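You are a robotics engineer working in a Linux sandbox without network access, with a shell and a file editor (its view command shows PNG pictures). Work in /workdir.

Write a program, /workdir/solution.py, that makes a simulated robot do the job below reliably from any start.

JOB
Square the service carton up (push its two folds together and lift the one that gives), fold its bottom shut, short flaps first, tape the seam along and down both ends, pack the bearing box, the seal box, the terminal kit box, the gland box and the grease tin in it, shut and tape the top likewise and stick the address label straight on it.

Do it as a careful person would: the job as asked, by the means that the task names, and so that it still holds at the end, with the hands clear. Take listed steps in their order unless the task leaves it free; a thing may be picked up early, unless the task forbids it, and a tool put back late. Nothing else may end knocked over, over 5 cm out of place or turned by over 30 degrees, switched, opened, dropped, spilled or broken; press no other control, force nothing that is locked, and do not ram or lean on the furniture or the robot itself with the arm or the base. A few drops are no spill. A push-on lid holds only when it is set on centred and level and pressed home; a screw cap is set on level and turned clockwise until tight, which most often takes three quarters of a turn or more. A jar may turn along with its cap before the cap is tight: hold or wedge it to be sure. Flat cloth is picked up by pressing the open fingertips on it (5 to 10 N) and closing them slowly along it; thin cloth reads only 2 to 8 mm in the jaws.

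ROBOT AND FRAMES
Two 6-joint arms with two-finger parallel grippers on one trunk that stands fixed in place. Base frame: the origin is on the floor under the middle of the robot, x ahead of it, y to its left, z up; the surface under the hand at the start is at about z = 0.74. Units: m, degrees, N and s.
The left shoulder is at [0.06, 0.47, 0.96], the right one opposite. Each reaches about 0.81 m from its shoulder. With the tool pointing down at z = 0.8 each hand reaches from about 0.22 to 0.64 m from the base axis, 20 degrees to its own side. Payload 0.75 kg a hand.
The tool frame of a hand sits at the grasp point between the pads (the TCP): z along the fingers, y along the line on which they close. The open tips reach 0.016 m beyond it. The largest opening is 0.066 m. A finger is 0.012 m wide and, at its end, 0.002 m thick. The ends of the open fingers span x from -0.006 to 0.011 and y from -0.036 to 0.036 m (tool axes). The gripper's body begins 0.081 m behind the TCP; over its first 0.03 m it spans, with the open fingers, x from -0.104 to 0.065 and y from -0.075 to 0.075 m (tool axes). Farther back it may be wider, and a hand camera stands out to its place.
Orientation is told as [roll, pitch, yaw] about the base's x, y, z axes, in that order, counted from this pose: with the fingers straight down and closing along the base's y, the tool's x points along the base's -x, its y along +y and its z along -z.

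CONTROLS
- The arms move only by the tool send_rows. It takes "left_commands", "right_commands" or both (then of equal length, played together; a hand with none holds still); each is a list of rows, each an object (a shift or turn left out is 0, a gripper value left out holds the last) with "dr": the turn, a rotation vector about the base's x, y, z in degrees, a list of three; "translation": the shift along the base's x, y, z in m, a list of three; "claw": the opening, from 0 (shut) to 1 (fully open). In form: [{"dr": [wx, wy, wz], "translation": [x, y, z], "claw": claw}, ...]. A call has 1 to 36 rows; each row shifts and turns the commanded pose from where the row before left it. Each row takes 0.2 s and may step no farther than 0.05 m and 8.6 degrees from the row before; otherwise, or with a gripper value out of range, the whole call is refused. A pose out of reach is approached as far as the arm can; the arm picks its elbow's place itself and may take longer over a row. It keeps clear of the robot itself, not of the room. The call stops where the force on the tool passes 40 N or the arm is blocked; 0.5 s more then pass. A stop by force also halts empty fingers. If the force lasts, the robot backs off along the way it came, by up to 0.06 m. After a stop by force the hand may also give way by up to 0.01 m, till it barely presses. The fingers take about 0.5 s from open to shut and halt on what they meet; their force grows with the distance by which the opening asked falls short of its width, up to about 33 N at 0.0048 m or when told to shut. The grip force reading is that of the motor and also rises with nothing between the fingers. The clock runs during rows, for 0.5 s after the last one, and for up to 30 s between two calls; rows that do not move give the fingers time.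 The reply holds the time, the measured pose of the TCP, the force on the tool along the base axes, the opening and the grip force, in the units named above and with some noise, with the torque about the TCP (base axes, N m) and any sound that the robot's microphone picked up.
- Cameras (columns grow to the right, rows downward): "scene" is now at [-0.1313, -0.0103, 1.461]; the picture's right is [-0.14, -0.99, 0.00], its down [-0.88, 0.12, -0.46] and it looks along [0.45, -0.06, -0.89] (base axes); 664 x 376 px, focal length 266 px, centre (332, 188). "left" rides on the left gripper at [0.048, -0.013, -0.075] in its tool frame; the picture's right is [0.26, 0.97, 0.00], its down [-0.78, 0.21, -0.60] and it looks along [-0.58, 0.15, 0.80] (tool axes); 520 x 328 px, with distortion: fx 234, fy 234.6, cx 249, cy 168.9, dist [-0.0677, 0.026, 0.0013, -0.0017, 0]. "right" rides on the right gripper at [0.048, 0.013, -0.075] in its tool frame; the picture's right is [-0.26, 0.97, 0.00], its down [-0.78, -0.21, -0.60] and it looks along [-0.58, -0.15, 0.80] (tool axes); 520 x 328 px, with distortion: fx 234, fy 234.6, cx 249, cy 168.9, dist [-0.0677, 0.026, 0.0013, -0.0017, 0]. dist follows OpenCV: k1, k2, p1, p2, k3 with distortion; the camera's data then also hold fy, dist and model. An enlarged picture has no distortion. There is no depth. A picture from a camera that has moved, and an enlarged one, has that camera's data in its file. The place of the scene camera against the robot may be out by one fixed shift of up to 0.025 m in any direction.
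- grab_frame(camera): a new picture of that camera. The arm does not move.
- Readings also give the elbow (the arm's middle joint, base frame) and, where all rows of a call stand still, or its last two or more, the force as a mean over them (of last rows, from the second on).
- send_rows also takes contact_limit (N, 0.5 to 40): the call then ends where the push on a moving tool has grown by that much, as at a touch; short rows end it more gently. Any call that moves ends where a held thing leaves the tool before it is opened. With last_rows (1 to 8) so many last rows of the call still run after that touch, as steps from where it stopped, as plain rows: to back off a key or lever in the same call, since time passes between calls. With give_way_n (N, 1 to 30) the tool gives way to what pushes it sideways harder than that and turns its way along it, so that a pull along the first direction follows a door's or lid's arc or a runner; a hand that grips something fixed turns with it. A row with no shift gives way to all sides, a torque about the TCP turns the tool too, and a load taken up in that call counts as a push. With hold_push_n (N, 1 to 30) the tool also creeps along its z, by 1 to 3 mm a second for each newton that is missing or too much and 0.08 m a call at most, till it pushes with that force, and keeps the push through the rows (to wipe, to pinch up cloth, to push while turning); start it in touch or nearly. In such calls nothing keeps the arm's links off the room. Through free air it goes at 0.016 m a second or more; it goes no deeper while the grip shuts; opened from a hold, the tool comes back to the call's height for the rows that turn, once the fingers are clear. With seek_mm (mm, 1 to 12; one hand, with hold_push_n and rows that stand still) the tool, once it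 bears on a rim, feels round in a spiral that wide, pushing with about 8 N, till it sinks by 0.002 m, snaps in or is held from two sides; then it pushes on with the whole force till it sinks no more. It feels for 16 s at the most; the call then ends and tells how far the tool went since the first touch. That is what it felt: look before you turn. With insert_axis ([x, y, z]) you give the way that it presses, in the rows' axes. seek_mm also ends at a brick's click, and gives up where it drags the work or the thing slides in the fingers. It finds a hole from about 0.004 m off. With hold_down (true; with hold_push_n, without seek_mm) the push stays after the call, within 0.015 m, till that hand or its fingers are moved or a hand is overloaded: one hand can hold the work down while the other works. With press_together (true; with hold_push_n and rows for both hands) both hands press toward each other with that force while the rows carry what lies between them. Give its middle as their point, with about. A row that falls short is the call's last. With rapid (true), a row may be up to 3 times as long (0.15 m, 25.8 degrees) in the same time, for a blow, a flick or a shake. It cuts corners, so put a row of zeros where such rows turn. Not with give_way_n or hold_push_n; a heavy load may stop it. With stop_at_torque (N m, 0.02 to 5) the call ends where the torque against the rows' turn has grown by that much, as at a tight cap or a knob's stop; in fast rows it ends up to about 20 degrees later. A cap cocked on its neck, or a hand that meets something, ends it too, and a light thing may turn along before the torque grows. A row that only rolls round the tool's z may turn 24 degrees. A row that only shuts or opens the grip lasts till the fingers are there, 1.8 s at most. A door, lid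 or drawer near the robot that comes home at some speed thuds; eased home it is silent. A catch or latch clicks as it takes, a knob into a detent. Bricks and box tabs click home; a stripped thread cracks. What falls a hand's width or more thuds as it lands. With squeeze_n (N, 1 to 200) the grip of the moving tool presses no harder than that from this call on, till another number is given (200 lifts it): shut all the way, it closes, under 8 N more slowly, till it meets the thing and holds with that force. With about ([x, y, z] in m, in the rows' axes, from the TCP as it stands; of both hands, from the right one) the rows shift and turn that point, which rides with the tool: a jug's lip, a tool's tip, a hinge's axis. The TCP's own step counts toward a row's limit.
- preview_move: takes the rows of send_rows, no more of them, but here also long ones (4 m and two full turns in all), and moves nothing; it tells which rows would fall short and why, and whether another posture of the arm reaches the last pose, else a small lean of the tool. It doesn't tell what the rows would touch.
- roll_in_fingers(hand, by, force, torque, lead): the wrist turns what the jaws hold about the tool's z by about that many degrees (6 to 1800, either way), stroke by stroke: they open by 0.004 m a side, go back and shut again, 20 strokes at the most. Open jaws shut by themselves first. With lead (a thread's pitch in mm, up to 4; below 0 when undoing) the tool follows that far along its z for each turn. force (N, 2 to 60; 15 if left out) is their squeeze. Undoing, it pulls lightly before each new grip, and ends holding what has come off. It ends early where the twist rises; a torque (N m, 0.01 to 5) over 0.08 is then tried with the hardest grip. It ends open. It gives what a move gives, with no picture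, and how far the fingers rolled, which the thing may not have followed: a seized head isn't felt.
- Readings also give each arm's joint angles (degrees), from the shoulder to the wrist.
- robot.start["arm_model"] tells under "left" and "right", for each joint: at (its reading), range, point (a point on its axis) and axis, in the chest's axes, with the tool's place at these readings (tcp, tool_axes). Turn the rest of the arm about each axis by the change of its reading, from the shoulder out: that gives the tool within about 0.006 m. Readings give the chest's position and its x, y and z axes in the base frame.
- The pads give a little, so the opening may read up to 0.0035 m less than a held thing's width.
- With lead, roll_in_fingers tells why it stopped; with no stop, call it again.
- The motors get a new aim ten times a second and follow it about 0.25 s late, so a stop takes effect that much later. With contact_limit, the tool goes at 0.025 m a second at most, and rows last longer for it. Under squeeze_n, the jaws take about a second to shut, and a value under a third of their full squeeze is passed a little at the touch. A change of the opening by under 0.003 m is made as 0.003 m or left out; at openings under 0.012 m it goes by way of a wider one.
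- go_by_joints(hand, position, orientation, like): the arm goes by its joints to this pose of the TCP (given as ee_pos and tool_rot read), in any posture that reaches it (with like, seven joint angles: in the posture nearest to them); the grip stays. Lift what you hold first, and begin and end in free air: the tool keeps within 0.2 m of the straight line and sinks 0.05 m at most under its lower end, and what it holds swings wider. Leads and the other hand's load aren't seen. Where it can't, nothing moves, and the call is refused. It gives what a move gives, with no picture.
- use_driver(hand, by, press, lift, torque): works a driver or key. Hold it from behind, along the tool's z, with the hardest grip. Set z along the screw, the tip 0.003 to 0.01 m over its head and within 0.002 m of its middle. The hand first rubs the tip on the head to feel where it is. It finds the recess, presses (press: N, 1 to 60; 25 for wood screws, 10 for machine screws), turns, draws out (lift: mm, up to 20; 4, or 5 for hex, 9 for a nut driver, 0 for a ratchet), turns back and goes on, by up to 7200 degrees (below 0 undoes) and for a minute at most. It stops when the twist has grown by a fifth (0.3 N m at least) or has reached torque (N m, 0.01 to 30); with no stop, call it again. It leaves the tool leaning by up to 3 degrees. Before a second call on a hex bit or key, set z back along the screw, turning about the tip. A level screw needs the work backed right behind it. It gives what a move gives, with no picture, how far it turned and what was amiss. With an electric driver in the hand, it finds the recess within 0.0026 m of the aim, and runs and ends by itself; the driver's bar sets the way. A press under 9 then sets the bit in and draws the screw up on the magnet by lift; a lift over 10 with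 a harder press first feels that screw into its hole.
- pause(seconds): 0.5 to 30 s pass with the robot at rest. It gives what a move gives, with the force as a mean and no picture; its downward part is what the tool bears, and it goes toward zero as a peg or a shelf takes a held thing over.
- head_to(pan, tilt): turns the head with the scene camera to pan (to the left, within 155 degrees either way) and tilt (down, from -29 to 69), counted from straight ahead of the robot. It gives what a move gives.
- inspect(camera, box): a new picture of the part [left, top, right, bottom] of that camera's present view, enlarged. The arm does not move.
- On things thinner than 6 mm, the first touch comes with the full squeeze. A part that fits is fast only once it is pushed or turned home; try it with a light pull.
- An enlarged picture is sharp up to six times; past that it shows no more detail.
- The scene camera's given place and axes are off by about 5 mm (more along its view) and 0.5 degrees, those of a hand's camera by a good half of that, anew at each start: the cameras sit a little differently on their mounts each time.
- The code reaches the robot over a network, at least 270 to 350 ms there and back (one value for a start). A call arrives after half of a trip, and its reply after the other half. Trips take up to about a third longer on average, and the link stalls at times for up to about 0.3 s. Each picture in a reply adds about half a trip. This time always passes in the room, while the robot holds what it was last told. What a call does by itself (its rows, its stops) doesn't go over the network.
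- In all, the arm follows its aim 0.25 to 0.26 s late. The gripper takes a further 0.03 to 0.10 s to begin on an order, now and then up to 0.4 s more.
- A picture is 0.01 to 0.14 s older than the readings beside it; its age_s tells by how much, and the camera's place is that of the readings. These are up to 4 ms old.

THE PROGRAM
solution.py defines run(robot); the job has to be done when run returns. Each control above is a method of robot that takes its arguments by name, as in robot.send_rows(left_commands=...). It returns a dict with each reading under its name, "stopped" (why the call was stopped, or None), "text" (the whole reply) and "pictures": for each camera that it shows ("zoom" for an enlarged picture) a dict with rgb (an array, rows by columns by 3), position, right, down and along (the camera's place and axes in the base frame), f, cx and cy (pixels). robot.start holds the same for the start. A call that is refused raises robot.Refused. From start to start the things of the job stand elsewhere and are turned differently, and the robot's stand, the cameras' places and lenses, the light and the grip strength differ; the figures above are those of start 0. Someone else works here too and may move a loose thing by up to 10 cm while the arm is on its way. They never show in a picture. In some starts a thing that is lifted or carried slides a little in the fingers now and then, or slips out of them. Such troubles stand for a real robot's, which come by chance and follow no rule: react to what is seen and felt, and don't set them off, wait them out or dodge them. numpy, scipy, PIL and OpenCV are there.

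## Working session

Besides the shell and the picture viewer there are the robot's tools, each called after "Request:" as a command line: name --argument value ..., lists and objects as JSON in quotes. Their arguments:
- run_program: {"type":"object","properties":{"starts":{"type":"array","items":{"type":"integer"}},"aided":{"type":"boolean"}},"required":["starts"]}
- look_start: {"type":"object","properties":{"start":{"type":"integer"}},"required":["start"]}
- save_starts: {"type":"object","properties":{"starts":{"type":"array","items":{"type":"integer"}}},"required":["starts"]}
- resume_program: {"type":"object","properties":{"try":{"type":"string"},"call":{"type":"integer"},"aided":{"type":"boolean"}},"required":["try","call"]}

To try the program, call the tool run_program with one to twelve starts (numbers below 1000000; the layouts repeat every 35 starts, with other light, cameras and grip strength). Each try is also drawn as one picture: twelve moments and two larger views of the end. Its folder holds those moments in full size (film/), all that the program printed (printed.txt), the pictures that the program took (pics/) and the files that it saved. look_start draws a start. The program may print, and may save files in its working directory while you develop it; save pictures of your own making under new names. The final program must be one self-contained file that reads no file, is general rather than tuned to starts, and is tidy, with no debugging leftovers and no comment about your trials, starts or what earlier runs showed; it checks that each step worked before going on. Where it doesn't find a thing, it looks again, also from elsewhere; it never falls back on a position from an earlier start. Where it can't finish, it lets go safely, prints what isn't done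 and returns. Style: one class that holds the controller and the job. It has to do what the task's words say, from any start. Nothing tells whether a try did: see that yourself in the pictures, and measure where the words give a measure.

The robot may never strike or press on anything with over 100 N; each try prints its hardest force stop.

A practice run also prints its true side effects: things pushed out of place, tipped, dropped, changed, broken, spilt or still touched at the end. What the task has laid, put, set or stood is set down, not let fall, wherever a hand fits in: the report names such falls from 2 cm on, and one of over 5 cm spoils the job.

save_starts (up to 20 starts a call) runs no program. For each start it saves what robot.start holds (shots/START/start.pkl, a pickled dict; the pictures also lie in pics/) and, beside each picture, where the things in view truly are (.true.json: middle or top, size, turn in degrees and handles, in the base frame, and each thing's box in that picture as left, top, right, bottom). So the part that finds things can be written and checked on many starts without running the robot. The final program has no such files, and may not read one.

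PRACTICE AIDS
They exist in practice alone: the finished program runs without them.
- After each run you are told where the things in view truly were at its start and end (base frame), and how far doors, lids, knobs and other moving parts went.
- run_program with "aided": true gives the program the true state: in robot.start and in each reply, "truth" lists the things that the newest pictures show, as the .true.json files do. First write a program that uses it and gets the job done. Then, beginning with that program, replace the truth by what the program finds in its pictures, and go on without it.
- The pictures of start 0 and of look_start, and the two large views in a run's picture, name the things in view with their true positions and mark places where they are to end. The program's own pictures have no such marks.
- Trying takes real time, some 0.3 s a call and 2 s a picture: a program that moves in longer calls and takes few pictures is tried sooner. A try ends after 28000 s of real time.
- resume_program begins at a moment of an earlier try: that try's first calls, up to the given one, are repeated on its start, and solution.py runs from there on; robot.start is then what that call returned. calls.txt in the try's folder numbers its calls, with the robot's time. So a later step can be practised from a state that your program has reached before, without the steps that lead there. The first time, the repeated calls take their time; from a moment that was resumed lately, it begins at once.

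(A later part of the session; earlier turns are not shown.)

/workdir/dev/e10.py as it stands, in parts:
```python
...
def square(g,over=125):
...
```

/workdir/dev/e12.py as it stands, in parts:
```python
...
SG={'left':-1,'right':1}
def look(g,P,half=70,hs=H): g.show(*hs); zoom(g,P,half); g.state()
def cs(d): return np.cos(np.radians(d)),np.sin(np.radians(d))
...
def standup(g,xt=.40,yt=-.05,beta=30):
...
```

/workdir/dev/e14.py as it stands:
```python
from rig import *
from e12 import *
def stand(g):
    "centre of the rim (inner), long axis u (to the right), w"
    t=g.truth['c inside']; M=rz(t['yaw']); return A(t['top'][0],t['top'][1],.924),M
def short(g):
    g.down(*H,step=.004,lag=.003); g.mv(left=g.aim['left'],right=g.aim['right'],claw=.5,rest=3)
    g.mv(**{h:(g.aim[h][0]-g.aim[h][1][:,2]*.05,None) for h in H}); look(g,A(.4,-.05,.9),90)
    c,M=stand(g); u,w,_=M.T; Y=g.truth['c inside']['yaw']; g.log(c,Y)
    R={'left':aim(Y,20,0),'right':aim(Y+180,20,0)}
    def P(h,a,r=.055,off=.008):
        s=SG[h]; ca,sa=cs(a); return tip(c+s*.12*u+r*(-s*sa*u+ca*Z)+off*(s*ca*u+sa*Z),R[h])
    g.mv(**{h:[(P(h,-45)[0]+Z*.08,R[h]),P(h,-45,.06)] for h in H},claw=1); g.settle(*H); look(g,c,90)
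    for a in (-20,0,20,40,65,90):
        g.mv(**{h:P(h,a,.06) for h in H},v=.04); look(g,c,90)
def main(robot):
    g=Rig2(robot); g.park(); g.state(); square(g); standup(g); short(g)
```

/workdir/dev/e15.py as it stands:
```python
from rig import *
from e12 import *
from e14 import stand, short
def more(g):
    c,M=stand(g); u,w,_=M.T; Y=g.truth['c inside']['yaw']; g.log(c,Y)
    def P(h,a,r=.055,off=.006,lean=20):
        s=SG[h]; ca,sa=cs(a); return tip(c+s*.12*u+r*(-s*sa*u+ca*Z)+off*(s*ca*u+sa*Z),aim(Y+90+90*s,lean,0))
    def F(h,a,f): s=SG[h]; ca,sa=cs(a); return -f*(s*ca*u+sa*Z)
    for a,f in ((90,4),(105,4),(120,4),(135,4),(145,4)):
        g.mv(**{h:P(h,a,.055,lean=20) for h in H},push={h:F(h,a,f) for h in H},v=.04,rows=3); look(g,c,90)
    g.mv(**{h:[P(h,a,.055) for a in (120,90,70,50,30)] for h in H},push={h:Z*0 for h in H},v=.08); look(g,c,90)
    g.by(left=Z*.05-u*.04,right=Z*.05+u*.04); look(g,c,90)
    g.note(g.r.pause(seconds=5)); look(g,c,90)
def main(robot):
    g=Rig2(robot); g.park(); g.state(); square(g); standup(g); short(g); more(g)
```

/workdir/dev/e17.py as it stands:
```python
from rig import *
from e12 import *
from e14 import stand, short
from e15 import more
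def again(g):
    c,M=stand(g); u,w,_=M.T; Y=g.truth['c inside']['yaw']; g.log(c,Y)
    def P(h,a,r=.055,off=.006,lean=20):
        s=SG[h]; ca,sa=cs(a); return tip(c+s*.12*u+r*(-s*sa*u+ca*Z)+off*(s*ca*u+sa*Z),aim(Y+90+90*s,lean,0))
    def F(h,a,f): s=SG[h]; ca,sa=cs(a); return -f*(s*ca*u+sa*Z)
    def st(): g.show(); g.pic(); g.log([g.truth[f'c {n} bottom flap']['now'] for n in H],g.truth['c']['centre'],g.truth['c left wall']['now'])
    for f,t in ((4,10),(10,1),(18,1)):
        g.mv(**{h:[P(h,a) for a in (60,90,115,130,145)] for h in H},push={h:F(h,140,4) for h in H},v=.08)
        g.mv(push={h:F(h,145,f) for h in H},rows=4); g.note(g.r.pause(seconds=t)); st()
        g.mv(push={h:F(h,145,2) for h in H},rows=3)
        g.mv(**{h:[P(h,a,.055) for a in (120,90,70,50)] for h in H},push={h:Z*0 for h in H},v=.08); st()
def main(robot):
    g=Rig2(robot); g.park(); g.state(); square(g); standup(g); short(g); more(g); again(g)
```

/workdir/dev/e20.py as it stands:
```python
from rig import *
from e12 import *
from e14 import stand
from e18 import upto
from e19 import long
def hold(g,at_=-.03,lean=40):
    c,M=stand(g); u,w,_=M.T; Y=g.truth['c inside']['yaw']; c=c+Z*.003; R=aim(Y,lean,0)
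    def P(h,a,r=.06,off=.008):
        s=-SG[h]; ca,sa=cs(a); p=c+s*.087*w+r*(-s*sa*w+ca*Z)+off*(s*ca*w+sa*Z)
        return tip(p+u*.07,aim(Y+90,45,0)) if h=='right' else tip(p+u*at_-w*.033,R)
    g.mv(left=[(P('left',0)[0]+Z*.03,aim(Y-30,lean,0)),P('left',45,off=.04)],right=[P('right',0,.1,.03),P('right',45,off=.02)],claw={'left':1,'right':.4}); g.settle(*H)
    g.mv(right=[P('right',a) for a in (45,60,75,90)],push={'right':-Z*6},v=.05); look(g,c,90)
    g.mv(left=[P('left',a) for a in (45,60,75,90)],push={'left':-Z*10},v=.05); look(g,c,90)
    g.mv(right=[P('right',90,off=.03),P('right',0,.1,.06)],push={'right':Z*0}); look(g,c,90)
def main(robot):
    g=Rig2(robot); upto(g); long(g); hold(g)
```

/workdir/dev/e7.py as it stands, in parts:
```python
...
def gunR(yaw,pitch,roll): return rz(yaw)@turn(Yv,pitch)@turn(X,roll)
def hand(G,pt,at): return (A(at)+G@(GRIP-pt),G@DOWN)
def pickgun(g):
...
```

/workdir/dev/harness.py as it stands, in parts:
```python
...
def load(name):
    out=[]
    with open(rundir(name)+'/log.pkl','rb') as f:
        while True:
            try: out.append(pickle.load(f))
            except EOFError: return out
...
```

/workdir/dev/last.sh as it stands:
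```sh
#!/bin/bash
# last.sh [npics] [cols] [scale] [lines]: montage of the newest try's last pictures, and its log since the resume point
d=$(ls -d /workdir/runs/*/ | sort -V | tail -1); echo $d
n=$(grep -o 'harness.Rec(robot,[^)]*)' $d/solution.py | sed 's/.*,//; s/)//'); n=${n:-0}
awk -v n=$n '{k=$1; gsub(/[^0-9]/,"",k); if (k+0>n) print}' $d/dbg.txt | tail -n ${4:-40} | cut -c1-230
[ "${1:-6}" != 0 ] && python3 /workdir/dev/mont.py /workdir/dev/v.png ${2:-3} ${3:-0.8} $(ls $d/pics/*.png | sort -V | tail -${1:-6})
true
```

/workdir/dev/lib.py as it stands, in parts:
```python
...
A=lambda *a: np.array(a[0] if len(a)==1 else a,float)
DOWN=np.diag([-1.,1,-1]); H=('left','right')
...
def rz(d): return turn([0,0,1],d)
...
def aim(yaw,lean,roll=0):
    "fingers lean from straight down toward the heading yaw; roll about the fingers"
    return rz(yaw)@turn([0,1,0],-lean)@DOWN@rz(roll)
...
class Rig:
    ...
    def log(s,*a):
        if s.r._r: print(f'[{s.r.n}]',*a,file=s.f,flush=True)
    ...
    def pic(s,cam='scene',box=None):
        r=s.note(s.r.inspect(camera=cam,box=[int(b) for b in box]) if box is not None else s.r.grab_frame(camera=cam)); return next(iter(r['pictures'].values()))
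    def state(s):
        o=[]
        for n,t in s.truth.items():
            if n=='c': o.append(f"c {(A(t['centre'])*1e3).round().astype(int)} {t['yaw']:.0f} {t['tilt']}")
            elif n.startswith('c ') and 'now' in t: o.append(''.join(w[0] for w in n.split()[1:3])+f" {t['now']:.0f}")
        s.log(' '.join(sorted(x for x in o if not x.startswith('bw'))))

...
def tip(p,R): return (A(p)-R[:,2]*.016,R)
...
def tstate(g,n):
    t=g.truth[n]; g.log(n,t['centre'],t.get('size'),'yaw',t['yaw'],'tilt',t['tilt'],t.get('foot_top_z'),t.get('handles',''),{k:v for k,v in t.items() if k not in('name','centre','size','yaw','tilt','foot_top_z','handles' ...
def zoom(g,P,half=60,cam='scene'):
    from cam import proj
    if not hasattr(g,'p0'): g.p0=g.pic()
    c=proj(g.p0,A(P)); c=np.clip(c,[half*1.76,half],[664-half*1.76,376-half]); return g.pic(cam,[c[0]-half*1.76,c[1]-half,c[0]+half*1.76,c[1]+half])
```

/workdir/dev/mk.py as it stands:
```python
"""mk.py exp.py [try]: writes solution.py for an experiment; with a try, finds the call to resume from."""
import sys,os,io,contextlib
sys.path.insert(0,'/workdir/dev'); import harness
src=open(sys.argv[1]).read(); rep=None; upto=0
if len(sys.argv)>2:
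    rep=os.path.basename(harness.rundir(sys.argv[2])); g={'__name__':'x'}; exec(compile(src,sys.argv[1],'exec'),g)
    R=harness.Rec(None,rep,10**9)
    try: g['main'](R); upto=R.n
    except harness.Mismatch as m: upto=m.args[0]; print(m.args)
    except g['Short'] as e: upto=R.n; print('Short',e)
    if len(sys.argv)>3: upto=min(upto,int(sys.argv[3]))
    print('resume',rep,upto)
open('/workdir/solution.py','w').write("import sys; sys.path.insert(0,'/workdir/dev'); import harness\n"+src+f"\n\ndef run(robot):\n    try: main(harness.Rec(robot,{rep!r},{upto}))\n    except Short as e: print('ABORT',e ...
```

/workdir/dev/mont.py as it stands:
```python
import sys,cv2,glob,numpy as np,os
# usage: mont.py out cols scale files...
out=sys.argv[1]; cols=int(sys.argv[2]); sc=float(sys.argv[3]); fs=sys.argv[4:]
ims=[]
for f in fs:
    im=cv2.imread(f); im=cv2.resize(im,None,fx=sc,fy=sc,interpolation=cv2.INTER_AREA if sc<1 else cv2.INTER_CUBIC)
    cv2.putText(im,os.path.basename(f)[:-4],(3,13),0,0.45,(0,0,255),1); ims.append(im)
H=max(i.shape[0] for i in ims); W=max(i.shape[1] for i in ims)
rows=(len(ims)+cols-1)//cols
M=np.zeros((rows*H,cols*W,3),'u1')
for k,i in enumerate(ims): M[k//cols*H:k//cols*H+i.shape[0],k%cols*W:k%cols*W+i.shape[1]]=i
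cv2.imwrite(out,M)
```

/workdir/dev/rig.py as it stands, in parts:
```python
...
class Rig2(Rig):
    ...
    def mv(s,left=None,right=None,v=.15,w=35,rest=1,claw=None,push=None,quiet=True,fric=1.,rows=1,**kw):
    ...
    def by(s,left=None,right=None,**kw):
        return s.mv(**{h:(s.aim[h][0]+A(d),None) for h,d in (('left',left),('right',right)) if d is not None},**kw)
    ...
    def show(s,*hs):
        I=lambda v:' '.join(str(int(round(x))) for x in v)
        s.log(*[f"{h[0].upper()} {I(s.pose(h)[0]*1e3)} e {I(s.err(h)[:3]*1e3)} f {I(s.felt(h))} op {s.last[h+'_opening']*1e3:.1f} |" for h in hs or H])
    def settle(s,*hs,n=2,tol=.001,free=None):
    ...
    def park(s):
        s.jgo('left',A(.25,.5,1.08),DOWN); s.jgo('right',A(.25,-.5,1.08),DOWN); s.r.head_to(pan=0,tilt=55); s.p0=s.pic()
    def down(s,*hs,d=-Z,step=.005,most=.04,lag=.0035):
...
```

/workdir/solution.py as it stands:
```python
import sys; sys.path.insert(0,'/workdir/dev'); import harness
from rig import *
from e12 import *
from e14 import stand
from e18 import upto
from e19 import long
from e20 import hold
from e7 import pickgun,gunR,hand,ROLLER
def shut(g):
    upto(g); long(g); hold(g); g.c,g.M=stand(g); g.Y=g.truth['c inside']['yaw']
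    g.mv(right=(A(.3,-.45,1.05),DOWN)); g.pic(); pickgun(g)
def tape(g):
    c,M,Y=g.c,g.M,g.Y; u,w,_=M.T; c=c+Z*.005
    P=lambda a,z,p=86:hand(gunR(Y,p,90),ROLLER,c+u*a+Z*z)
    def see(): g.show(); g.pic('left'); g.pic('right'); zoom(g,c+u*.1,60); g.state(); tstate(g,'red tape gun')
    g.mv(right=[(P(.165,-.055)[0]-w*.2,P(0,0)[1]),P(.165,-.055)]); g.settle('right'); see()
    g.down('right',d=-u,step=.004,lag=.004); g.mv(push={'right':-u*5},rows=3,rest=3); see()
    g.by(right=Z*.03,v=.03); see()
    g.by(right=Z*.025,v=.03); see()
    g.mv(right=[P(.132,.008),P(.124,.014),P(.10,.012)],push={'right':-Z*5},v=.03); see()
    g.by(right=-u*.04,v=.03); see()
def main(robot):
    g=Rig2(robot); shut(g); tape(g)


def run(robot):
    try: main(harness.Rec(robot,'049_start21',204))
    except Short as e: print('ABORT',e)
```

Request:
resume_program --try "049_start21" --call 204 --aided true

```text
start 21: the program ran to its end; ended at 362 s after 8 calls; force stops 1, the hardest at 40 N; side effects: sp carton back bottom is still touched; sp carton front bottom is still touched; sp gun is still touched; picture: runs/050_start21/film.png
truly, at the start (base frame, m): service carton middle [0.44, 0.035, 0.742], turned -90.0 degrees; bearing box middle [0.418, 0.226, 0.757], turned -71.0 degrees; service carton inside top [0.395, 0.035, 0.828], turned -90.0 degrees; seal box middle [0.474, 0.336, 0.752], turned 170.0 degrees; terminal kit box middle [0.316, 0.41, 0.758], turned 76.0 degrees; gland box middle [0.322, 0.205, 0.756], turned 61.0 degrees; grease tin middle [0.32, -0.32, 0.758], turned -90.0 degrees; address label middle [0.59, 0.28, 0.815], turned -90.0 degrees; service carton front bottom flap middle [0.346, 0.035, 0.742], turned to 0.0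 degrees (shut 90.0, open 0.0); service carton left bottom flap middle [0.35, 0.07, 0.749], turned to 0.0 degrees (shut 90.0, open 0.0); service carton back bottom flap middle [0.346, -0.135, 0.752], turned to 0.0 degrees (shut 90.0, open 0.0); service carton left wall middle [0.44, 0.07, 0.749], turned to 2.0 degrees (shut 90.0, open 0.0); service carton back wall middle [0.44, -0.135, 0.752], turned to 178.0 degrees (shut 90.0, open 0.0); label feeder middle [0.616, 0.28, 0.777], turned -90.0 degrees; service carton left top flap middle [0.53, 0.07, 0.749], turned to 0.0 degrees (shut 90.0, open 0.0); service carton front top flap middle [0.534, 0.035, 0.742], turned to 0.0 degrees (shut 90.0, open 0.0)
truly, at the end (base frame, m): service carton middle [0.408, -0.142, 0.876], turned -1.0 degrees; bearing box middle [0.415, 0.231, 0.757], turned -72.0 degrees; service carton inside top [0.41, -0.055, 0.921], turned -1.0 degrees; terminal kit box middle [0.316, 0.41, 0.758], turned 76.0 degrees; gland box middle [0.322, 0.207, 0.756], turned 63.0 degrees; grease tin middle [0.32, -0.32, 0.758], turned -90.0 degrees; address label middle [0.59, 0.28, 0.815], turned -90.0 degrees; service carton left bottom flap middle [0.334, -0.055, 0.922], turned to 91.5 degrees (shut 90.0, open 0.0); service carton back bottom flap middle [0.416, -0.011, 0.93], turned to 86.1 degrees (shut 90.0, open 0.0); service carton front bottom flap middle [0.409, -0.098, 0.928], turned to 88.6 degrees (shut 90.0, open 0.0); red tape gun middle [0.601, -0.051, 0.977], turned -96.0 degrees; service carton left wall middle [0.291, -0.052, 0.876], turned to 88.1 degrees (shut 90.0, open 0.0); service carton back wall middle [0.417, 0.032, 0.876], turned to 91.9 degrees (shut 90.0, open 0.0);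 service carton right bottom flap middle [0.491, -0.055, 0.921], turned to 92.3 degrees (shut 90.0, open 0.0); service carton right wall middle [0.534, -0.057, 0.876], turned to 88.1 degrees (shut 90.0, open 0.0); service carton left top flap middle [0.291, -0.052, 0.787], turned to 0.0 degrees (shut 90.0, open 0.0)
truly, parts that move: service carton front bottom flap turns from 90 (shut) to 0 (open) degrees: 0 at the start, 0 to 90.4 on the way, 88.6 at the end; service carton left bottom flap turns from 90 (shut) to 0 (open) degrees: 0 at the start, 0 to 95.5 on the way, 91.5 at the end; service carton back bottom flap turns from 90 (shut) to 0 (open) degrees: 0 at the start, 0 to 89.1 on the way, 86.1 at the end; service carton left wall turns from 90 (shut) to 0 (open) degrees: 2 at the start, 2 to 88.1 on the way, 88.1 at the end; service carton back wall turns from 90 (shut) to 0 (open) degrees: 178 at the start, 91.9 to 178 on the way, 91.9 at the end; service carton left top flap turns from 90 (shut) to 0 (open) degrees: 0 at the start, 0 to 0 on the way, 0 at the end; service carton front top flap turns from 90 (shut) to 0 (open) degrees: 0 at the start, 0 to 0 on the way, 0 at the end; service carton right bottom flap turns from 90 (shut) to 0 (open) degrees: 92.4 at the start, 92.3 to 92.4 on the way, 92.3 at the end
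ABORT stopped
```

```bash
cd /workdir; dev/last.sh 18 6 0.6 26
```

```text
/workdir/runs/050_start21/
[207] L 368 -58 950 e 1 1 3 f 0 0 -12 op 65.3 | R 597 -56 1054 e 1 0 -7 f 0 0 1 op 21.8 |
[210] bb 89 bt 1 c [ 408 -141  876] -1 90 fb 90 ft 1 lb 96 lt 0 lw 88 rb 92 rt -0 rw 88
[210] red tape gun [0.608, -0.05, 1.003] [0.307, 0.125, 0.058] yaw -51.0 tilt 88 [0.847, 1.16] [[0.588, -0.046, 1.096]] {}
[212] STOPPED stopped in row 2 (right hand): the force on the tool passed its limit at 40 N (the readings are from after the stop); th
```

View /workdir/dev/v.png

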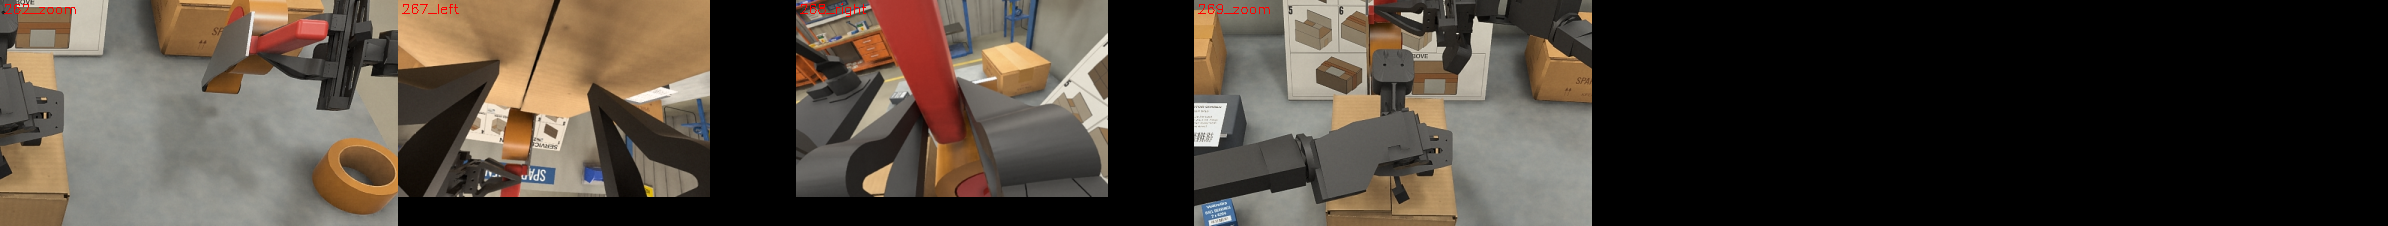

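```bash
cd /workdir; python3 - <<'E'
import sys; sys.path.insert(0,'dev'); import harness
L=harness.load('050')
for e in L[-8:]:
    r=e[2]
    if 'right_ee_pos' in r: print(e[0],r['t'],r['right_ee_pos'],r['right_ft_force'],r['right_moment'],r['right_joint angles'],r['left_ee_pos'],r['left_ft_force'])
print(L[-1][1]); print(L[-1][2]['stopped'])
E
```

```text
send_rows 354.9 [0.5924, -0.0499, 1.0683] [-18.7, -8.2, -3.9] [0.16, 0.12, 0.27] [22.5, 53.5, 0.0, 41.4, 93.1, 67.4, 80.3] [0.3683, -0.0574, 0.9502] [0.0, 2.6, 19.7]
send_rows 356.2 [0.5987, -0.058, 1.067] [16.1, 5.9, -4.9] [0.16, 0.13, 0.24] [21.6, 53.5, 0.0, 41.5, 92.9, 67.4, 80.5] [0.3683, -0.0575, 0.9502] [-0.7, 1.9, 19.9]
send_rows 357.6 [0.5967, -0.0565, 1.0542] [20.2, 7.9, -7.2] [0.18, 0.15, 0.29] [21.9, 53.4, 0.0, 43.5, 92.7, 67.2, 80.4] [0.3683, -0.0575, 0.9502] [-1.1, 2.4, 19.6]
send_rows 360.8 [0.5943, -0.057, 1.0452] [30.6, 11.8, -8.8] [-0.16, 0.04, 0.05] [21.9, 53.0, 0.0, 45.8, 93.4, 67.2, 79.0] [0.3683, -0.0575, 0.9502] [-0.6, 1.1, 19.9]
send_rows 362.1 [0.5907, -0.056, 1.0297] [-16.9, -7.2, -3.8] [0.18, 0.15, -0.08] [22.1, 52.9, 0.0, 48.4, 93.4, 67.2, 78.2] [0.3681, -0.0579, 0.9528] [0.6, -7.9, 5.1]
{'right_commands': [{'translation': [-0.004113518878786415, -1.0208254808186101e-05, -0.00038846446706997106], 'dr': [-0.008297588406576675, 0.01583821726831658, -0.002936072274742063]}, {}]}
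stopped in row 2 (right hand): the force on the tool passed its limit at 40 N (the readings are from after the stop); the commanded pose is now the measured one
```

```bash
cd /workdir
cat > dev/e22.py <<'E'
from rig import *
from e12 import *
from e14 import stand, short
from e15 import more
from e17 import again
from e7 import pickgun,gunR,hand,ROLLER
def yaw(g,T=A(.385,-.075,.924),YT=-25):
    c,M=stand(g); Y=g.truth['c inside']['yaw']
    def P(f,up=0): y=Y+(YT-Y)*f; return tip(c+(T-c)*f+rz(y)@A(0,-.087,.089-.03+up),aim(y,0,0))
    g.mv(left=(A(.3,.3,1.1),DOWN),right=(g.aim['right'][0]+Z*.04,None))
    g.mv(right=[(A(.32,-.15,1.06),aim(0,0,0)),P(0,.05)],claw=.7); g.settle('right'); g.mv(right=P(0),v=.06); g.mv(right=P(0),claw=0,rest=4)
    g.mv(right=[P(f,.005) for f in np.linspace(0,1,7)]+[P(1)],w=25); g.mv(right=P(1),claw=.6,rest=3); g.mv(right=P(1,.05)); look(g,c,90)
def long(g):
    c,M=stand(g); u,w,_=M.T; Y=g.truth['c inside']['yaw']; g.log(c,Y); c=c+Z*.003
    def P(h,a,r=.066,off=.004,lean=55):
        s=-SG[h]; ca,sa=cs(a); return tip(c+s*.087*w+r*(-s*sa*w+ca*Z)+off*(s*ca*w+sa*Z),aim(Y-90*s,lean if h=='left' else 45,0))
    def F(h,a,f): s=-SG[h]; ca,sa=cs(a); return -f*(s*ca*w+sa*Z)
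    L,R=H; B=lambda o:P(R,0,.025,o)
    g.mv(left=[P(L,0,.09,.06),P(L,-20)],right=[P(R,0,.11,.06),B(.025)],claw=1); g.settle(*H)
    g.mv(left=P(L,0),right=B(.003),v=.05)
    for a,f in ((15,6),(30,6),(50,5),(70,4),(86,4)):
        g.mv(left=P(L,a),push={L:F(L,a,f),R:F(R,0,f*cs(a)[0])},v=.04,rows=3)
    look(g,c,90)
    g.mv(left=[P(L,70),P(L,40),P(L,0,.04,.02),P(L,0,-.012,.02)],right=[P(R,0,.025,.015),P(R,0,off=.012)],push={L:Z*0,R:Z*0})
    g.mv(left=P(L,0,-.012,.003),right=P(R,0),v=.05)
    for a,f in ((15,6),(30,6),(50,5),(70,4),(86,4)):
        g.mv(right=P(R,a),push={R:F(R,a,f),L:F(L,0,f*cs(a)[0])},v=.04,rows=3)
    look(g,c,90)
    g.mv(left=[P(L,0,-.012,.03),P(L,0,.1,.04)],right=[P(R,70),P(R,40),P(R,0,.1,.04)],push={L:Z*0,R:Z*0},v=.1); look(g,c,90)
from e20 import hold
def shut(g):
    g.park(); g.state(); square(g); standup(g); short(g); more(g); again(g); g.by(left=A(0,.04,.07),right=A(0,-.04,.07)); yaw(g)
    long(g); hold(g); g.c,g.M=stand(g); g.Y=g.truth['c inside']['yaw']
    g.mv(right=(A(.3,-.45,1.05),DOWN)); g.pic(); pickgun(g)
def tape(g):
    c,M,Y=g.c,g.M,g.Y; u,w,_=M.T; c=c+Z*.005
    P=lambda a,z,p=88:hand(gunR(Y,p,90),ROLLER,c+u*a+Z*z)
    def see(): g.show(); g.pic('left'); zoom(g,c+u*.1,60); g.state(); tstate(g,'red tape gun')
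    g.mv(right=[(P(.165,-.055)[0]-w*.15,P(0,0)[1]),P(.165,-.055)]); g.settle('right'); see()
    g.down('right',d=-u,step=.004,lag=.005); g.mv(push={'right':-u*5},rows=3,rest=3); see()
    g.by(right=Z*.03,v=.03); see()
    g.by(right=Z*.025,v=.03); see()
    g.mv(right=[P(.132,.008),P(.124,.014),P(.10,.012)],push={'right':-Z*5},v=.03); see()
    g.by(right=-u*.04,v=.03); see()
def main(robot):
    g=Rig2(robot); shut(g); tape(g)
E
python3 dev/mk.py dev/e22.py 044
```

```text
(138, 'send_rows', 'send_rows')
resume 044_start21 138
```

Request:
resume_program --try "044_start21" --call 138 --aided true

```text
start 21: the program ran to its end; ended at 367 s after 77 calls; force stops 0; side effects: sp carton back bottom is still touched; sp carton front bottom is still touched; sp gun is still touched; picture: runs/051_start21/film.png
truly, at the start (base frame, m): service carton middle [0.44, 0.035, 0.742], turned -90.0 degrees; bearing box middle [0.418, 0.226, 0.757], turned -71.0 degrees; service carton inside top [0.395, 0.035, 0.828], turned -90.0 degrees; seal box middle [0.474, 0.336, 0.752], turned 170.0 degrees; terminal kit box middle [0.316, 0.41, 0.758], turned 76.0 degrees; gland box middle [0.322, 0.205, 0.756], turned 61.0 degrees; grease tin middle [0.32, -0.32, 0.758], turned -90.0 degrees; address label middle [0.59, 0.28, 0.815], turned -90.0 degrees; service carton front bottom flap middle [0.346, 0.035, 0.742], turned to 0.0 degrees (shut 90.0, open 0.0); service carton left bottom flap middle [0.35, 0.07, 0.749], turned to 0.0 degrees (shut 90.0, open 0.0); service carton back bottom flap middle [0.346, -0.135, 0.752], turned to 0.0 degrees (shut 90.0, open 0.0); service carton left wall middle [0.44, 0.07, 0.749], turned to 2.0 degrees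 (shut 90.0, open 0.0); service carton back wall middle [0.44, -0.135, 0.752], turned to 178.0 degrees (shut 90.0, open 0.0); label feeder middle [0.616, 0.28, 0.777], turned -90.0 degrees; service carton left top flap middle [0.53, 0.07, 0.749], turned to 0.0 degrees (shut 90.0, open 0.0); service carton front top flap middle [0.534, 0.035, 0.742], turned to 0.0 degrees (shut 90.0, open 0.0)
truly, at the end (base frame, m): service carton middle [0.356, -0.133, 0.876], turned -26.0 degrees; bearing box middle [0.415, 0.231, 0.757], turned -72.0 degrees; service carton inside top [0.394, -0.055, 0.921], turned -26.0 degrees; seal box middle [0.474, 0.336, 0.752], turned 170.0 degrees; terminal kit box middle [0.316, 0.41, 0.758], turned 76.0 degrees; gland box middle [0.322, 0.207, 0.756], turned 63.0 degrees; grease tin middle [0.32, -0.32, 0.758], turned -90.0 degrees; address label middle [0.59, 0.28, 0.815], turned -90.0 degrees; service carton left bottom flap middle [0.326, -0.023, 0.921], turned to 92.7 degrees (shut 90.0, open 0.0); service carton back bottom flap middle [0.419, -0.019, 0.927], turned to 90.2 degrees (shut 90.0, open 0.0); service carton front bottom flap middle [0.375, -0.094, 0.927], turned to 90.3 degrees (shut 90.0, open 0.0); red tape gun middle [0.514, -0.122, 1.066], turned -35.0 degrees; service carton back wall middle [0.438, 0.02, 0.876], turned to 92.3 degrees (shut 90.0, open 0.0); service carton left wall middle [0.288, -0.003, 0.876], turned to 87.7 degrees (shut 90.0, open 0.0); service carton right bottom flap middle [0.468, -0.09, 0.921], turned to 92.3 degrees (shut 90.0, open 0.0); service carton right wall middle [0.506, -0.11, 0.876], turned to 87.7 degrees (shut 90.0, open 0.0)
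truly, parts that move: service carton front bottom flap turns from 90 (shut) to 0 (open) degrees: 0 at the start, -1.6 to 90.3 on the way, 90.3 at the end; service carton left bottom flap turns from 90 (shut) to 0 (open) degrees: 0 at the start, -36 to 150.1 on the way, 92.7 at the end; service carton back bottom flap turns from 90 (shut) to 0 (open) degrees: 0 at the start, -1.8 to 90.2 on the way, 90.2 at the end; service carton left wall turns from 90 (shut) to 0 (open) degrees: 2 at the start, 2 to 135 on the way, 87.7 at the end; service carton back wall turns from 90 (shut) to 0 (open) degrees: 178 at the start, 45 to 178 on the way, 92.3 at the end; service carton left top flap turns from 90 (shut) to 0 (open) degrees: 0 at the start, 0 to 0 on the way, 0 at the end; service carton front top flap turns from 90 (shut) to 0 (open) degrees: 0 at the start, -4.8 to 4.2 on the way, -4.4 at the end; service carton back top flap turns from 90 (shut) to 0 (open) degrees: 0 at the start, -3 to 5.9 on the way, 1.9 at the end
```

```bash
cd /workdir; dev/last.sh 12 4 0.8 42
```

```text
/workdir/runs/051_start21/
[143] [ 0.398 -0.077  0.924] -25.0
[152] L 430 -35 947 e 17 11 2 f -3 -3 -6 op 65.9 | R 359 -167 966 e 4 2 3 f -2 -1 0 op 65.9 |
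[153] bb 76 bt 0 c [ 363 -154  876] -25 90 fb 5 ft 2 lb 92 lt 0 lw 88 rb 92 rt -0 rw 88
[160] L 454 26 922 e 13 9 -2 f -2 -3 -1 op 65.9 | R 387 -110 948 e 3 -4 1 f 2 5 -6 op 65.9 |
[161] bb 39 bt 4 c [ 358 -132  876] -26 90 fb 90 ft -0 lb 91 lt 0 lw 88 rb 92 rt -0 rw 88
[162] L 458 50 1038 e 0 0 2 f 1 -1 -1 op 65.9 | R 339 -203 1043 e 0 -1 5 f 5 6 -3 op 65.9 |
[163] bb 39 bt 2 c [ 356 -132  876] -26 90 fb 48 ft 1 lb 91 lt 0 lw 88 rb 92 rt -0 rw 88
[167] L 376 -1 1012 e -1 -1 2 f 1 -1 -1 op 65.9 | R 441 -119 948 e 0 1 2 f 1 1 -7 op 25.9 |
[168] bb 39 bt 2 c [ 361 -124  876] -26 90 fb 90 ft -5 lb 91 lt 0 lw 88 rb 92 rt -0 rw 88
[169] L 364 -32 951 e 8 10 3 f 2 -7 -14 op 65.4 | R 441 -120 948 e 0 0 2 f 1 1 -7 op 26.2 |
[170] bb 87 bt 2 c [ 361 -124  876] -26 90 fb 90 ft -4 lb 92 lt 0 lw 88 rb 92 rt -0 rw 88
[171] L 360 -38 950 e 4 4 3 f 0 -2 -12 op 65.3 | R 389 -225 1039 e 0 2 1 f 0 -1 0 op 25.9 |
[172] bb 90 bt 2 c [ 357 -131  876] -26 90 fb 90 ft -4 lb 93 lt 0 lw 88 rb 92 rt -0 rw 88
[182] grip right 0 0.0219 32.8 None
[182] R 424 -411 767 e -1 0 -1 f 0 0 1 op 21.9 |
[183] R 453 -406 845 e 1 0 1 f 1 0 -1 op 21.8 |
[184] red tape gun [0.492, -0.391, 0.837] [0.307, 0.125, 0.058] yaw 3.0 tilt 38 [0.732, 0.942] [[0.401, -0.41, 0.858]] {}
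[185] R 494 -417 895 e 1 1 3 f 0 0 -1 op 21.8 |
[186] red tape gun [0.532, -0.412, 0.876] [0.307, 0.125, 0.058] yaw -6.0 tilt 73 [0.731, 1.021] [[0.446, -0.41, 0.917]] {}
[187] R 511 -425 965 e 0 1 -1 f 0 0 -1 op 21.8 |
[188] red tape gun [0.545, -0.426, 0.937] [0.307, 0.125, 0.058] yaw -10.0 tilt 88 [0.782, 1.093] [[0.47, -0.413, 0.994]] {}
[188] want [ 0.5525 -0.433   0.9456]
[191] L 359 -40 950 e 3 2 3 f 0 -1 -12 op 65.4 | R 571 -137 1058 e 1 -1 -2 f 1 1 0 op 21.8 |
[193] bb 90 bt 2 c [ 356 -133  876] -26 90 fb 90 ft -4 lb 93 lt 0 lw 88 rb 92 rt -0 rw 88
[193] red tape gun [0.577, -0.139, 1.008] [0.307, 0.125, 0.058] yaw -80.0 tilt 88 [0.852, 1.164] [[0.56, -0.128, 1.101]] {}
[199] touch right [ 0.5525 -0.1297  1.0578] [ 4.6 -3.7 -2.3] 5
[201] L 359 -40 950 e 3 2 3 f 0 -1 -12 op 65.4 | R 548 -123 1061 e -5 5 1 f 2 6 -1 op 21.8 |
[203] bb 90 bt 2 c [ 356 -133  876] -26 90 fb 90 ft -4 lb 93 lt 0 lw 88 rb 92 rt -0 rw 88
[203] red tape gun [0.557, -0.126, 1.012] [0.307, 0.125, 0.058] yaw -41.0 tilt 88 [0.852, 1.171] [[0.534, -0.114, 1.103]] {}
[204] L 359 -40 950 e 3 2 3 f 0 -1 -12 op 65.4 | R 548 -122 1088 e -6 7 -2 f 0 3 0 op 21.8 |
[206] bb 90 bt 2 c [ 356 -133  876] -26 90 fb 90 ft -4 lb 93 lt 0 lw 88 rb 92 rt -0 rw 88
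[206] red tape gun [0.557, -0.125, 1.039] [0.307, 0.125, 0.058] yaw -45.0 tilt 88 [0.88, 1.199] [[0.535, -0.112, 1.131]] {}
[207] L 359 -40 950 e 3 2 3 f 0 -1 -12 op 65.4 | R 546 -122 1111 e -7 7 -4 f 1 4 0 op 21.8 |
[209] bb 90 bt 2 c [ 356 -133  876] -26 90 fb 90 ft -4 lb 93 lt 0 lw 88 rb 92 rt -0 rw 88
[209] red tape gun [0.557, -0.125, 1.063] [0.307, 0.125, 0.058] yaw -45.0 tilt 88 [0.903, 1.223] [[0.534, -0.112, 1.154]] {}
[210] ['heard: rip']
[210] L 359 -40 950 e 3 2 3 f 0 -1 -12 op 65.4 | R 528 -125 1110 e 17 -17 -17 f 1 7 0 op 22.1 |
[212] bb 90 bt 2 c [ 356 -133  876] -26 90 fb 90 ft -4 lb 93 lt 0 lw 88 rb 92 rt -0 rw 88
[212] red tape gun [0.539, -0.132, 1.063] [0.307, 0.125, 0.058] yaw -45.0 tilt 87 [0.899, 1.226] [[0.512, -0.113, 1.152]] {}
[213] L 359 -40 950 e 2 2 3 f 0 -1 -12 op 65.4 | R 496 -110 1109 e 21 -20 -18 f 0 8 0 op 24.6 |
[215] bb 90 bt 2 c [ 356 -133  876] -26 90 fb 90 ft -4 lb 93 lt 0 lw 88 rb 92 rt -0 rw 88
[215] red tape gun [0.514, -0.122, 1.066] [0.307, 0.125, 0.058] yaw -35.0 tilt 88 [0.899, 1.232] [[0.473, -0.096, 1.147]] {}
```

View /workdir/dev/v.png

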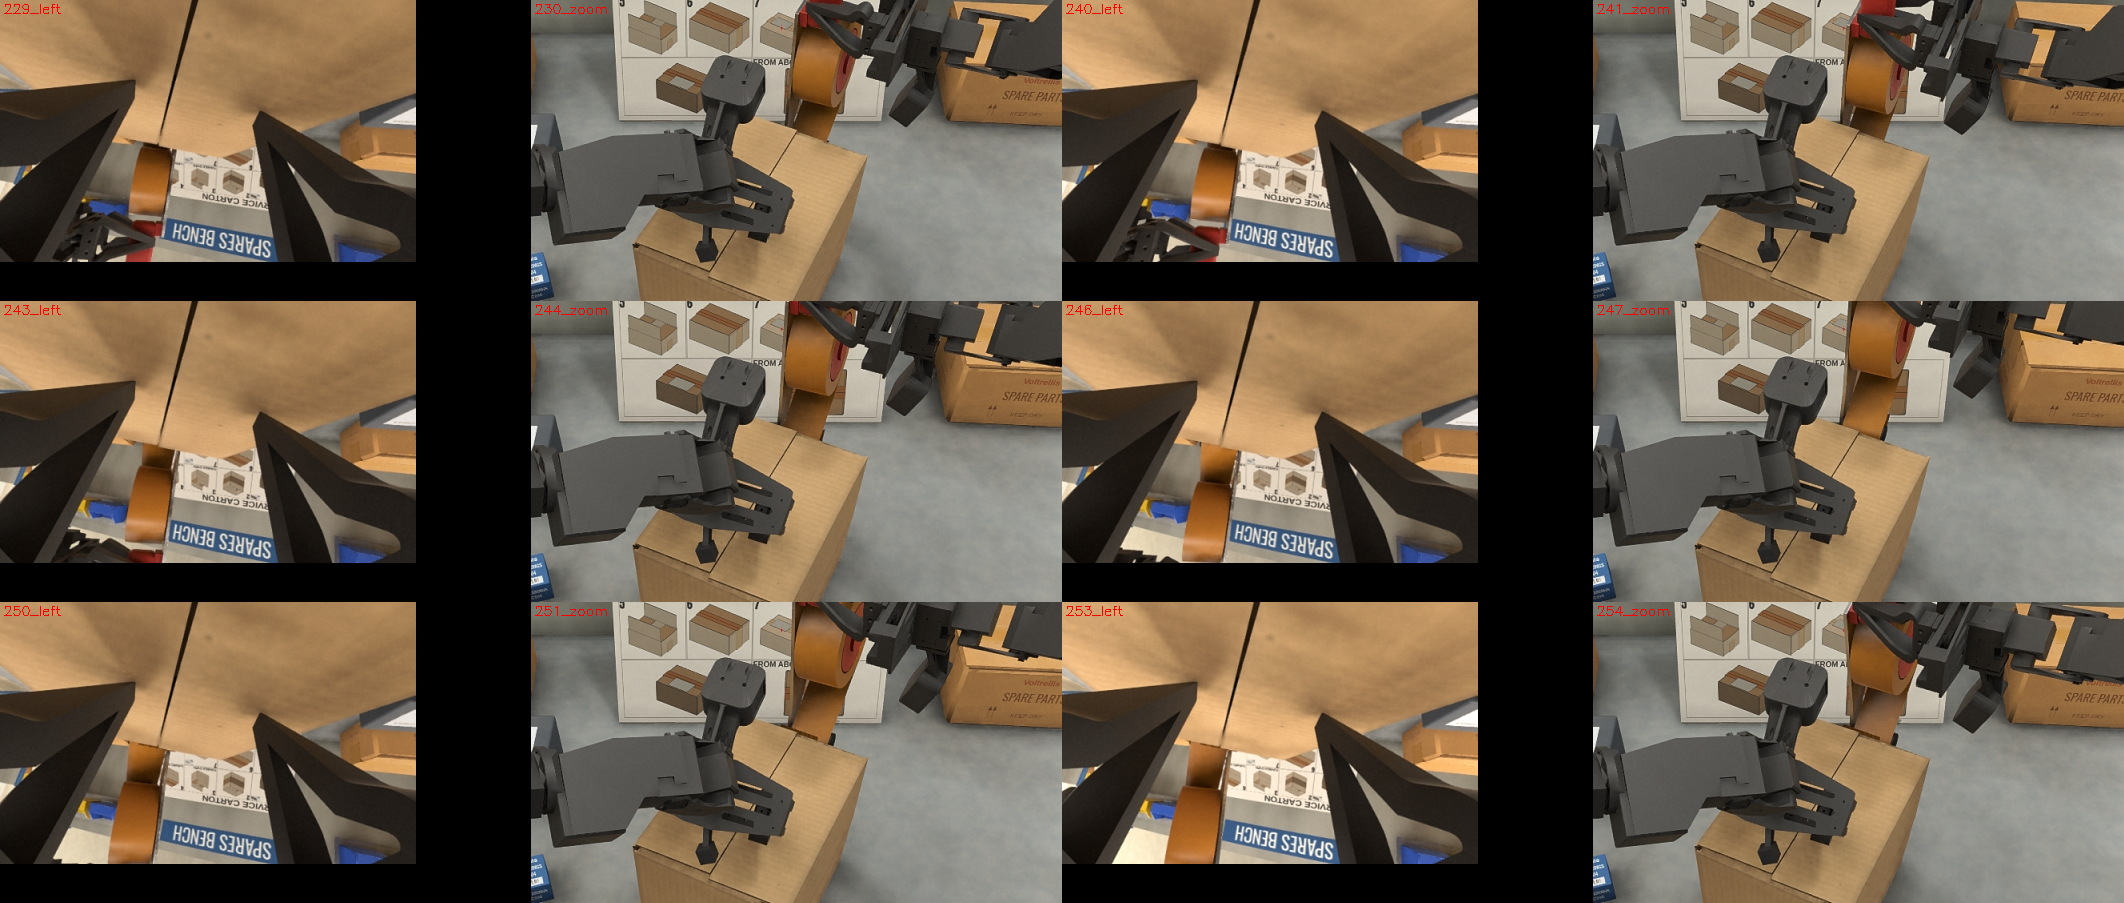

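```bash
cd /workdir; cat > dev/e23.py <<'E'
from rig import *
from e12 import *
from e22 import shut
from e7 import pickgun,gunR,hand,ROLLER
def roller(g):
    t=g.truth['red tape gun']; C=A(t['centre']); d=A(t['handles'][0])-C; u,w,_=g.M.T
    p=np.degrees(np.arctan2(d[2],-d@u))+10.3; r=C+gunR(g.Y,p,90)@ROLLER-g.c-Z*.005
    g.log('roller uwz',(r@g.M*1e3).round(),'pitch',round(p),'side',round(d@w*1e3))
def tape(g):
    c,M,Y=g.c,g.M,g.Y; u,w,_=M.T; c=c+Z*.005
    P=lambda a,z,p=88:hand(gunR(Y,p,90),ROLLER,c+u*a+Z*z)
    def see(): g.show(); g.pic('left'); zoom(g,c+u*.1,60); roller(g)
    g.mv(right=[(P(.165,-.055)[0]-w*.15,P(0,0)[1]),P(.165,-.055)]); g.settle('right'); see()
    g.down('right',d=-u,step=.004,lag=.005); g.mv(push={'right':-u*5},rows=3,rest=3); see()
    def see(): g.show('right'); zoom(g,c+u*.1,40); roller(g)
    g.mv(push={'right':-u*9},rows=3,rest=3); see()
    for k in range(3): g.by(right=Z*.02,v=.03); see()
    g.mv(right=[P(.138,.022),P(.124,.030),P(.10,.026)],push={'right':-Z*5},v=.03); see()
    g.by(right=-u*.04,v=.03); see(); g.pic('left')
def main(robot):
    g=Rig2(robot); shut(g); tape(g)
E
python3 dev/mk.py dev/e23.py 051
```

```text
(203, 'send_rows', 'send_rows')
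resume 051_start21 203
```

Request:
resume_program --try "051_start21" --call 203 --aided true

```text
start 21: the program ran to its end; ended at 372 s after 13 calls; force stops 0; side effects: sp carton back bottom is still touched; sp carton front bottom is still touched; sp gun is still touched; picture: runs/052_start21/film.png
truly, at the start (base frame, m): service carton middle [0.44, 0.035, 0.742], turned -90.0 degrees; bearing box middle [0.418, 0.226, 0.757], turned -71.0 degrees; service carton inside top [0.395, 0.035, 0.828], turned -90.0 degrees; seal box middle [0.474, 0.336, 0.752], turned 170.0 degrees; terminal kit box middle [0.316, 0.41, 0.758], turned 76.0 degrees; gland box middle [0.322, 0.205, 0.756], turned 61.0 degrees; grease tin middle [0.32, -0.32, 0.758], turned -90.0 degrees; address label middle [0.59, 0.28, 0.815], turned -90.0 degrees; service carton front bottom flap middle [0.346, 0.035, 0.742], turned to 0.0 degrees (shut 90.0, open 0.0); service carton left bottom flap middle [0.35, 0.07, 0.749], turned to 0.0 degrees (shut 90.0, open 0.0); service carton back bottom flap middle [0.346, -0.135, 0.752], turned to 0.0 degrees (shut 90.0, open 0.0); service carton left wall middle [0.44, 0.07, 0.749], turned to 2.0 degrees (shut 90.0, open 0.0); service carton back wall middle [0.44, -0.135, 0.752], turned to 178.0 degrees (shut 90.0, open 0.0); label feeder middle [0.616, 0.28, 0.777], turned -90.0 degrees; service carton left top flap middle [0.53, 0.07, 0.749], turned to 0.0 degrees (shut 90.0, open 0.0); service carton front top flap middle [0.534, 0.035, 0.742], turned to 0.0 degrees (shut 90.0, open 0.0)
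truly, at the end (base frame, m): service carton middle [0.356, -0.133, 0.876], turned -26.0 degrees; bearing box middle [0.415, 0.231, 0.757], turned -72.0 degrees; service carton inside top [0.394, -0.055, 0.921], turned -26.0 degrees; seal box middle [0.474, 0.336, 0.752], turned 170.0 degrees; terminal kit box middle [0.316, 0.41, 0.758], turned 76.0 degrees; gland box middle [0.322, 0.207, 0.756], turned 63.0 degrees; grease tin middle [0.32, -0.32, 0.758], turned -90.0 degrees; address label middle [0.59, 0.28, 0.815], turned -90.0 degrees; service carton left bottom flap middle [0.326, -0.023, 0.921], turned to 92.7 degrees (shut 90.0, open 0.0); service carton back bottom flap middle [0.419, -0.019, 0.927], turned to 90.3 degrees (shut 90.0, open 0.0); red tape gun middle [0.485, -0.095, 1.084], turned -72.0 degrees; service carton front bottom flap middle [0.375, -0.094, 0.927], turned to 90.3 degrees (shut 90.0, open 0.0); service carton back wall middle [0.439, 0.02, 0.876], turned to 92.3 degrees (shut 90.0, open 0.0); service carton left wall middle [0.288, -0.003, 0.876], turned to 87.7 degrees (shut 90.0, open 0.0); service carton right bottom flap middle [0.469, -0.09, 0.921], turned to 92.3 degrees (shut 90.0, open 0.0); service carton right wall middle [0.507, -0.11, 0.876], turned to 87.7 degrees (shut 90.0, open 0.0)
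truly, parts that move: service carton front bottom flap turns from 90 (shut) to 0 (open) degrees: 0 at the start, -1.6 to 90.3 on the way, 90.3 at the end; service carton left bottom flap turns from 90 (shut) to 0 (open) degrees: 0 at the start, 0 to 92.7 on the way, 92.7 at the end; service carton back bottom flap turns from 90 (shut) to 0 (open) degrees: 0 at the start, -1.5 to 90.3 on the way, 90.3 at the end; service carton left wall turns from 90 (shut) to 0 (open) degrees: 2 at the start, 2 to 90.3 on the way, 87.7 at the end; service carton back wall turns from 90 (shut) to 0 (open) degrees: 178 at the start, 89.7 to 178 on the way, 92.3 at the end; service carton left top flap turns from 90 (shut) to 0 (open) degrees: 0 at the start, 0 to 0 on the way, 0 at the end; service carton front top flap turns from 90 (shut) to 0 (open) degrees: 0 at the start, -4.8 to 1.9 on the way, -4.4 at the end; service carton right bottom flap turns from 90 (shut) to 0 (open) degrees: 92.5 at the start, 92.3 to 92.5 on the way, 92.3 at the end
```

```bash
cd /workdir; dev/last.sh 7 4 0.8 42
```

```text
/workdir/runs/052_start21/
[204] R 542 -117 1060 e -11 12 0 f 1 7 0 op 21.8 |
[205] roller uwz [139.   9. -65.] pitch 82 side 1
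[206] ['heard: rip']
[206] R 539 -115 1079 e -14 14 -1 f 2 7 0 op 21.8 |
[207] roller uwz [140.   9. -46.] pitch 81 side 2
[208] R 540 -114 1098 e -14 15 -2 f -1 5 1 op 21.8 |
[209] roller uwz [139.  10. -27.] pitch 81 side 2
[210] R 539 -113 1119 e -14 15 -1 f 0 5 1 op 21.8 |
[211] roller uwz [139.  10.  -6.] pitch 81 side 2
[212] ['heard: snap, rip']
[212] R 514 -109 1134 e 3 -1 -7 f -1 -1 -3 op 21.8 |
[213] roller uwz [96.  0. 11.] pitch 87 side 5
[214] ['heard: rip']
[214] R 478 -90 1134 e 3 0 -7 f -4 -3 -4 op 21.8 |
[215] roller uwz [53.  1. 11.] pitch 88 side 4
```

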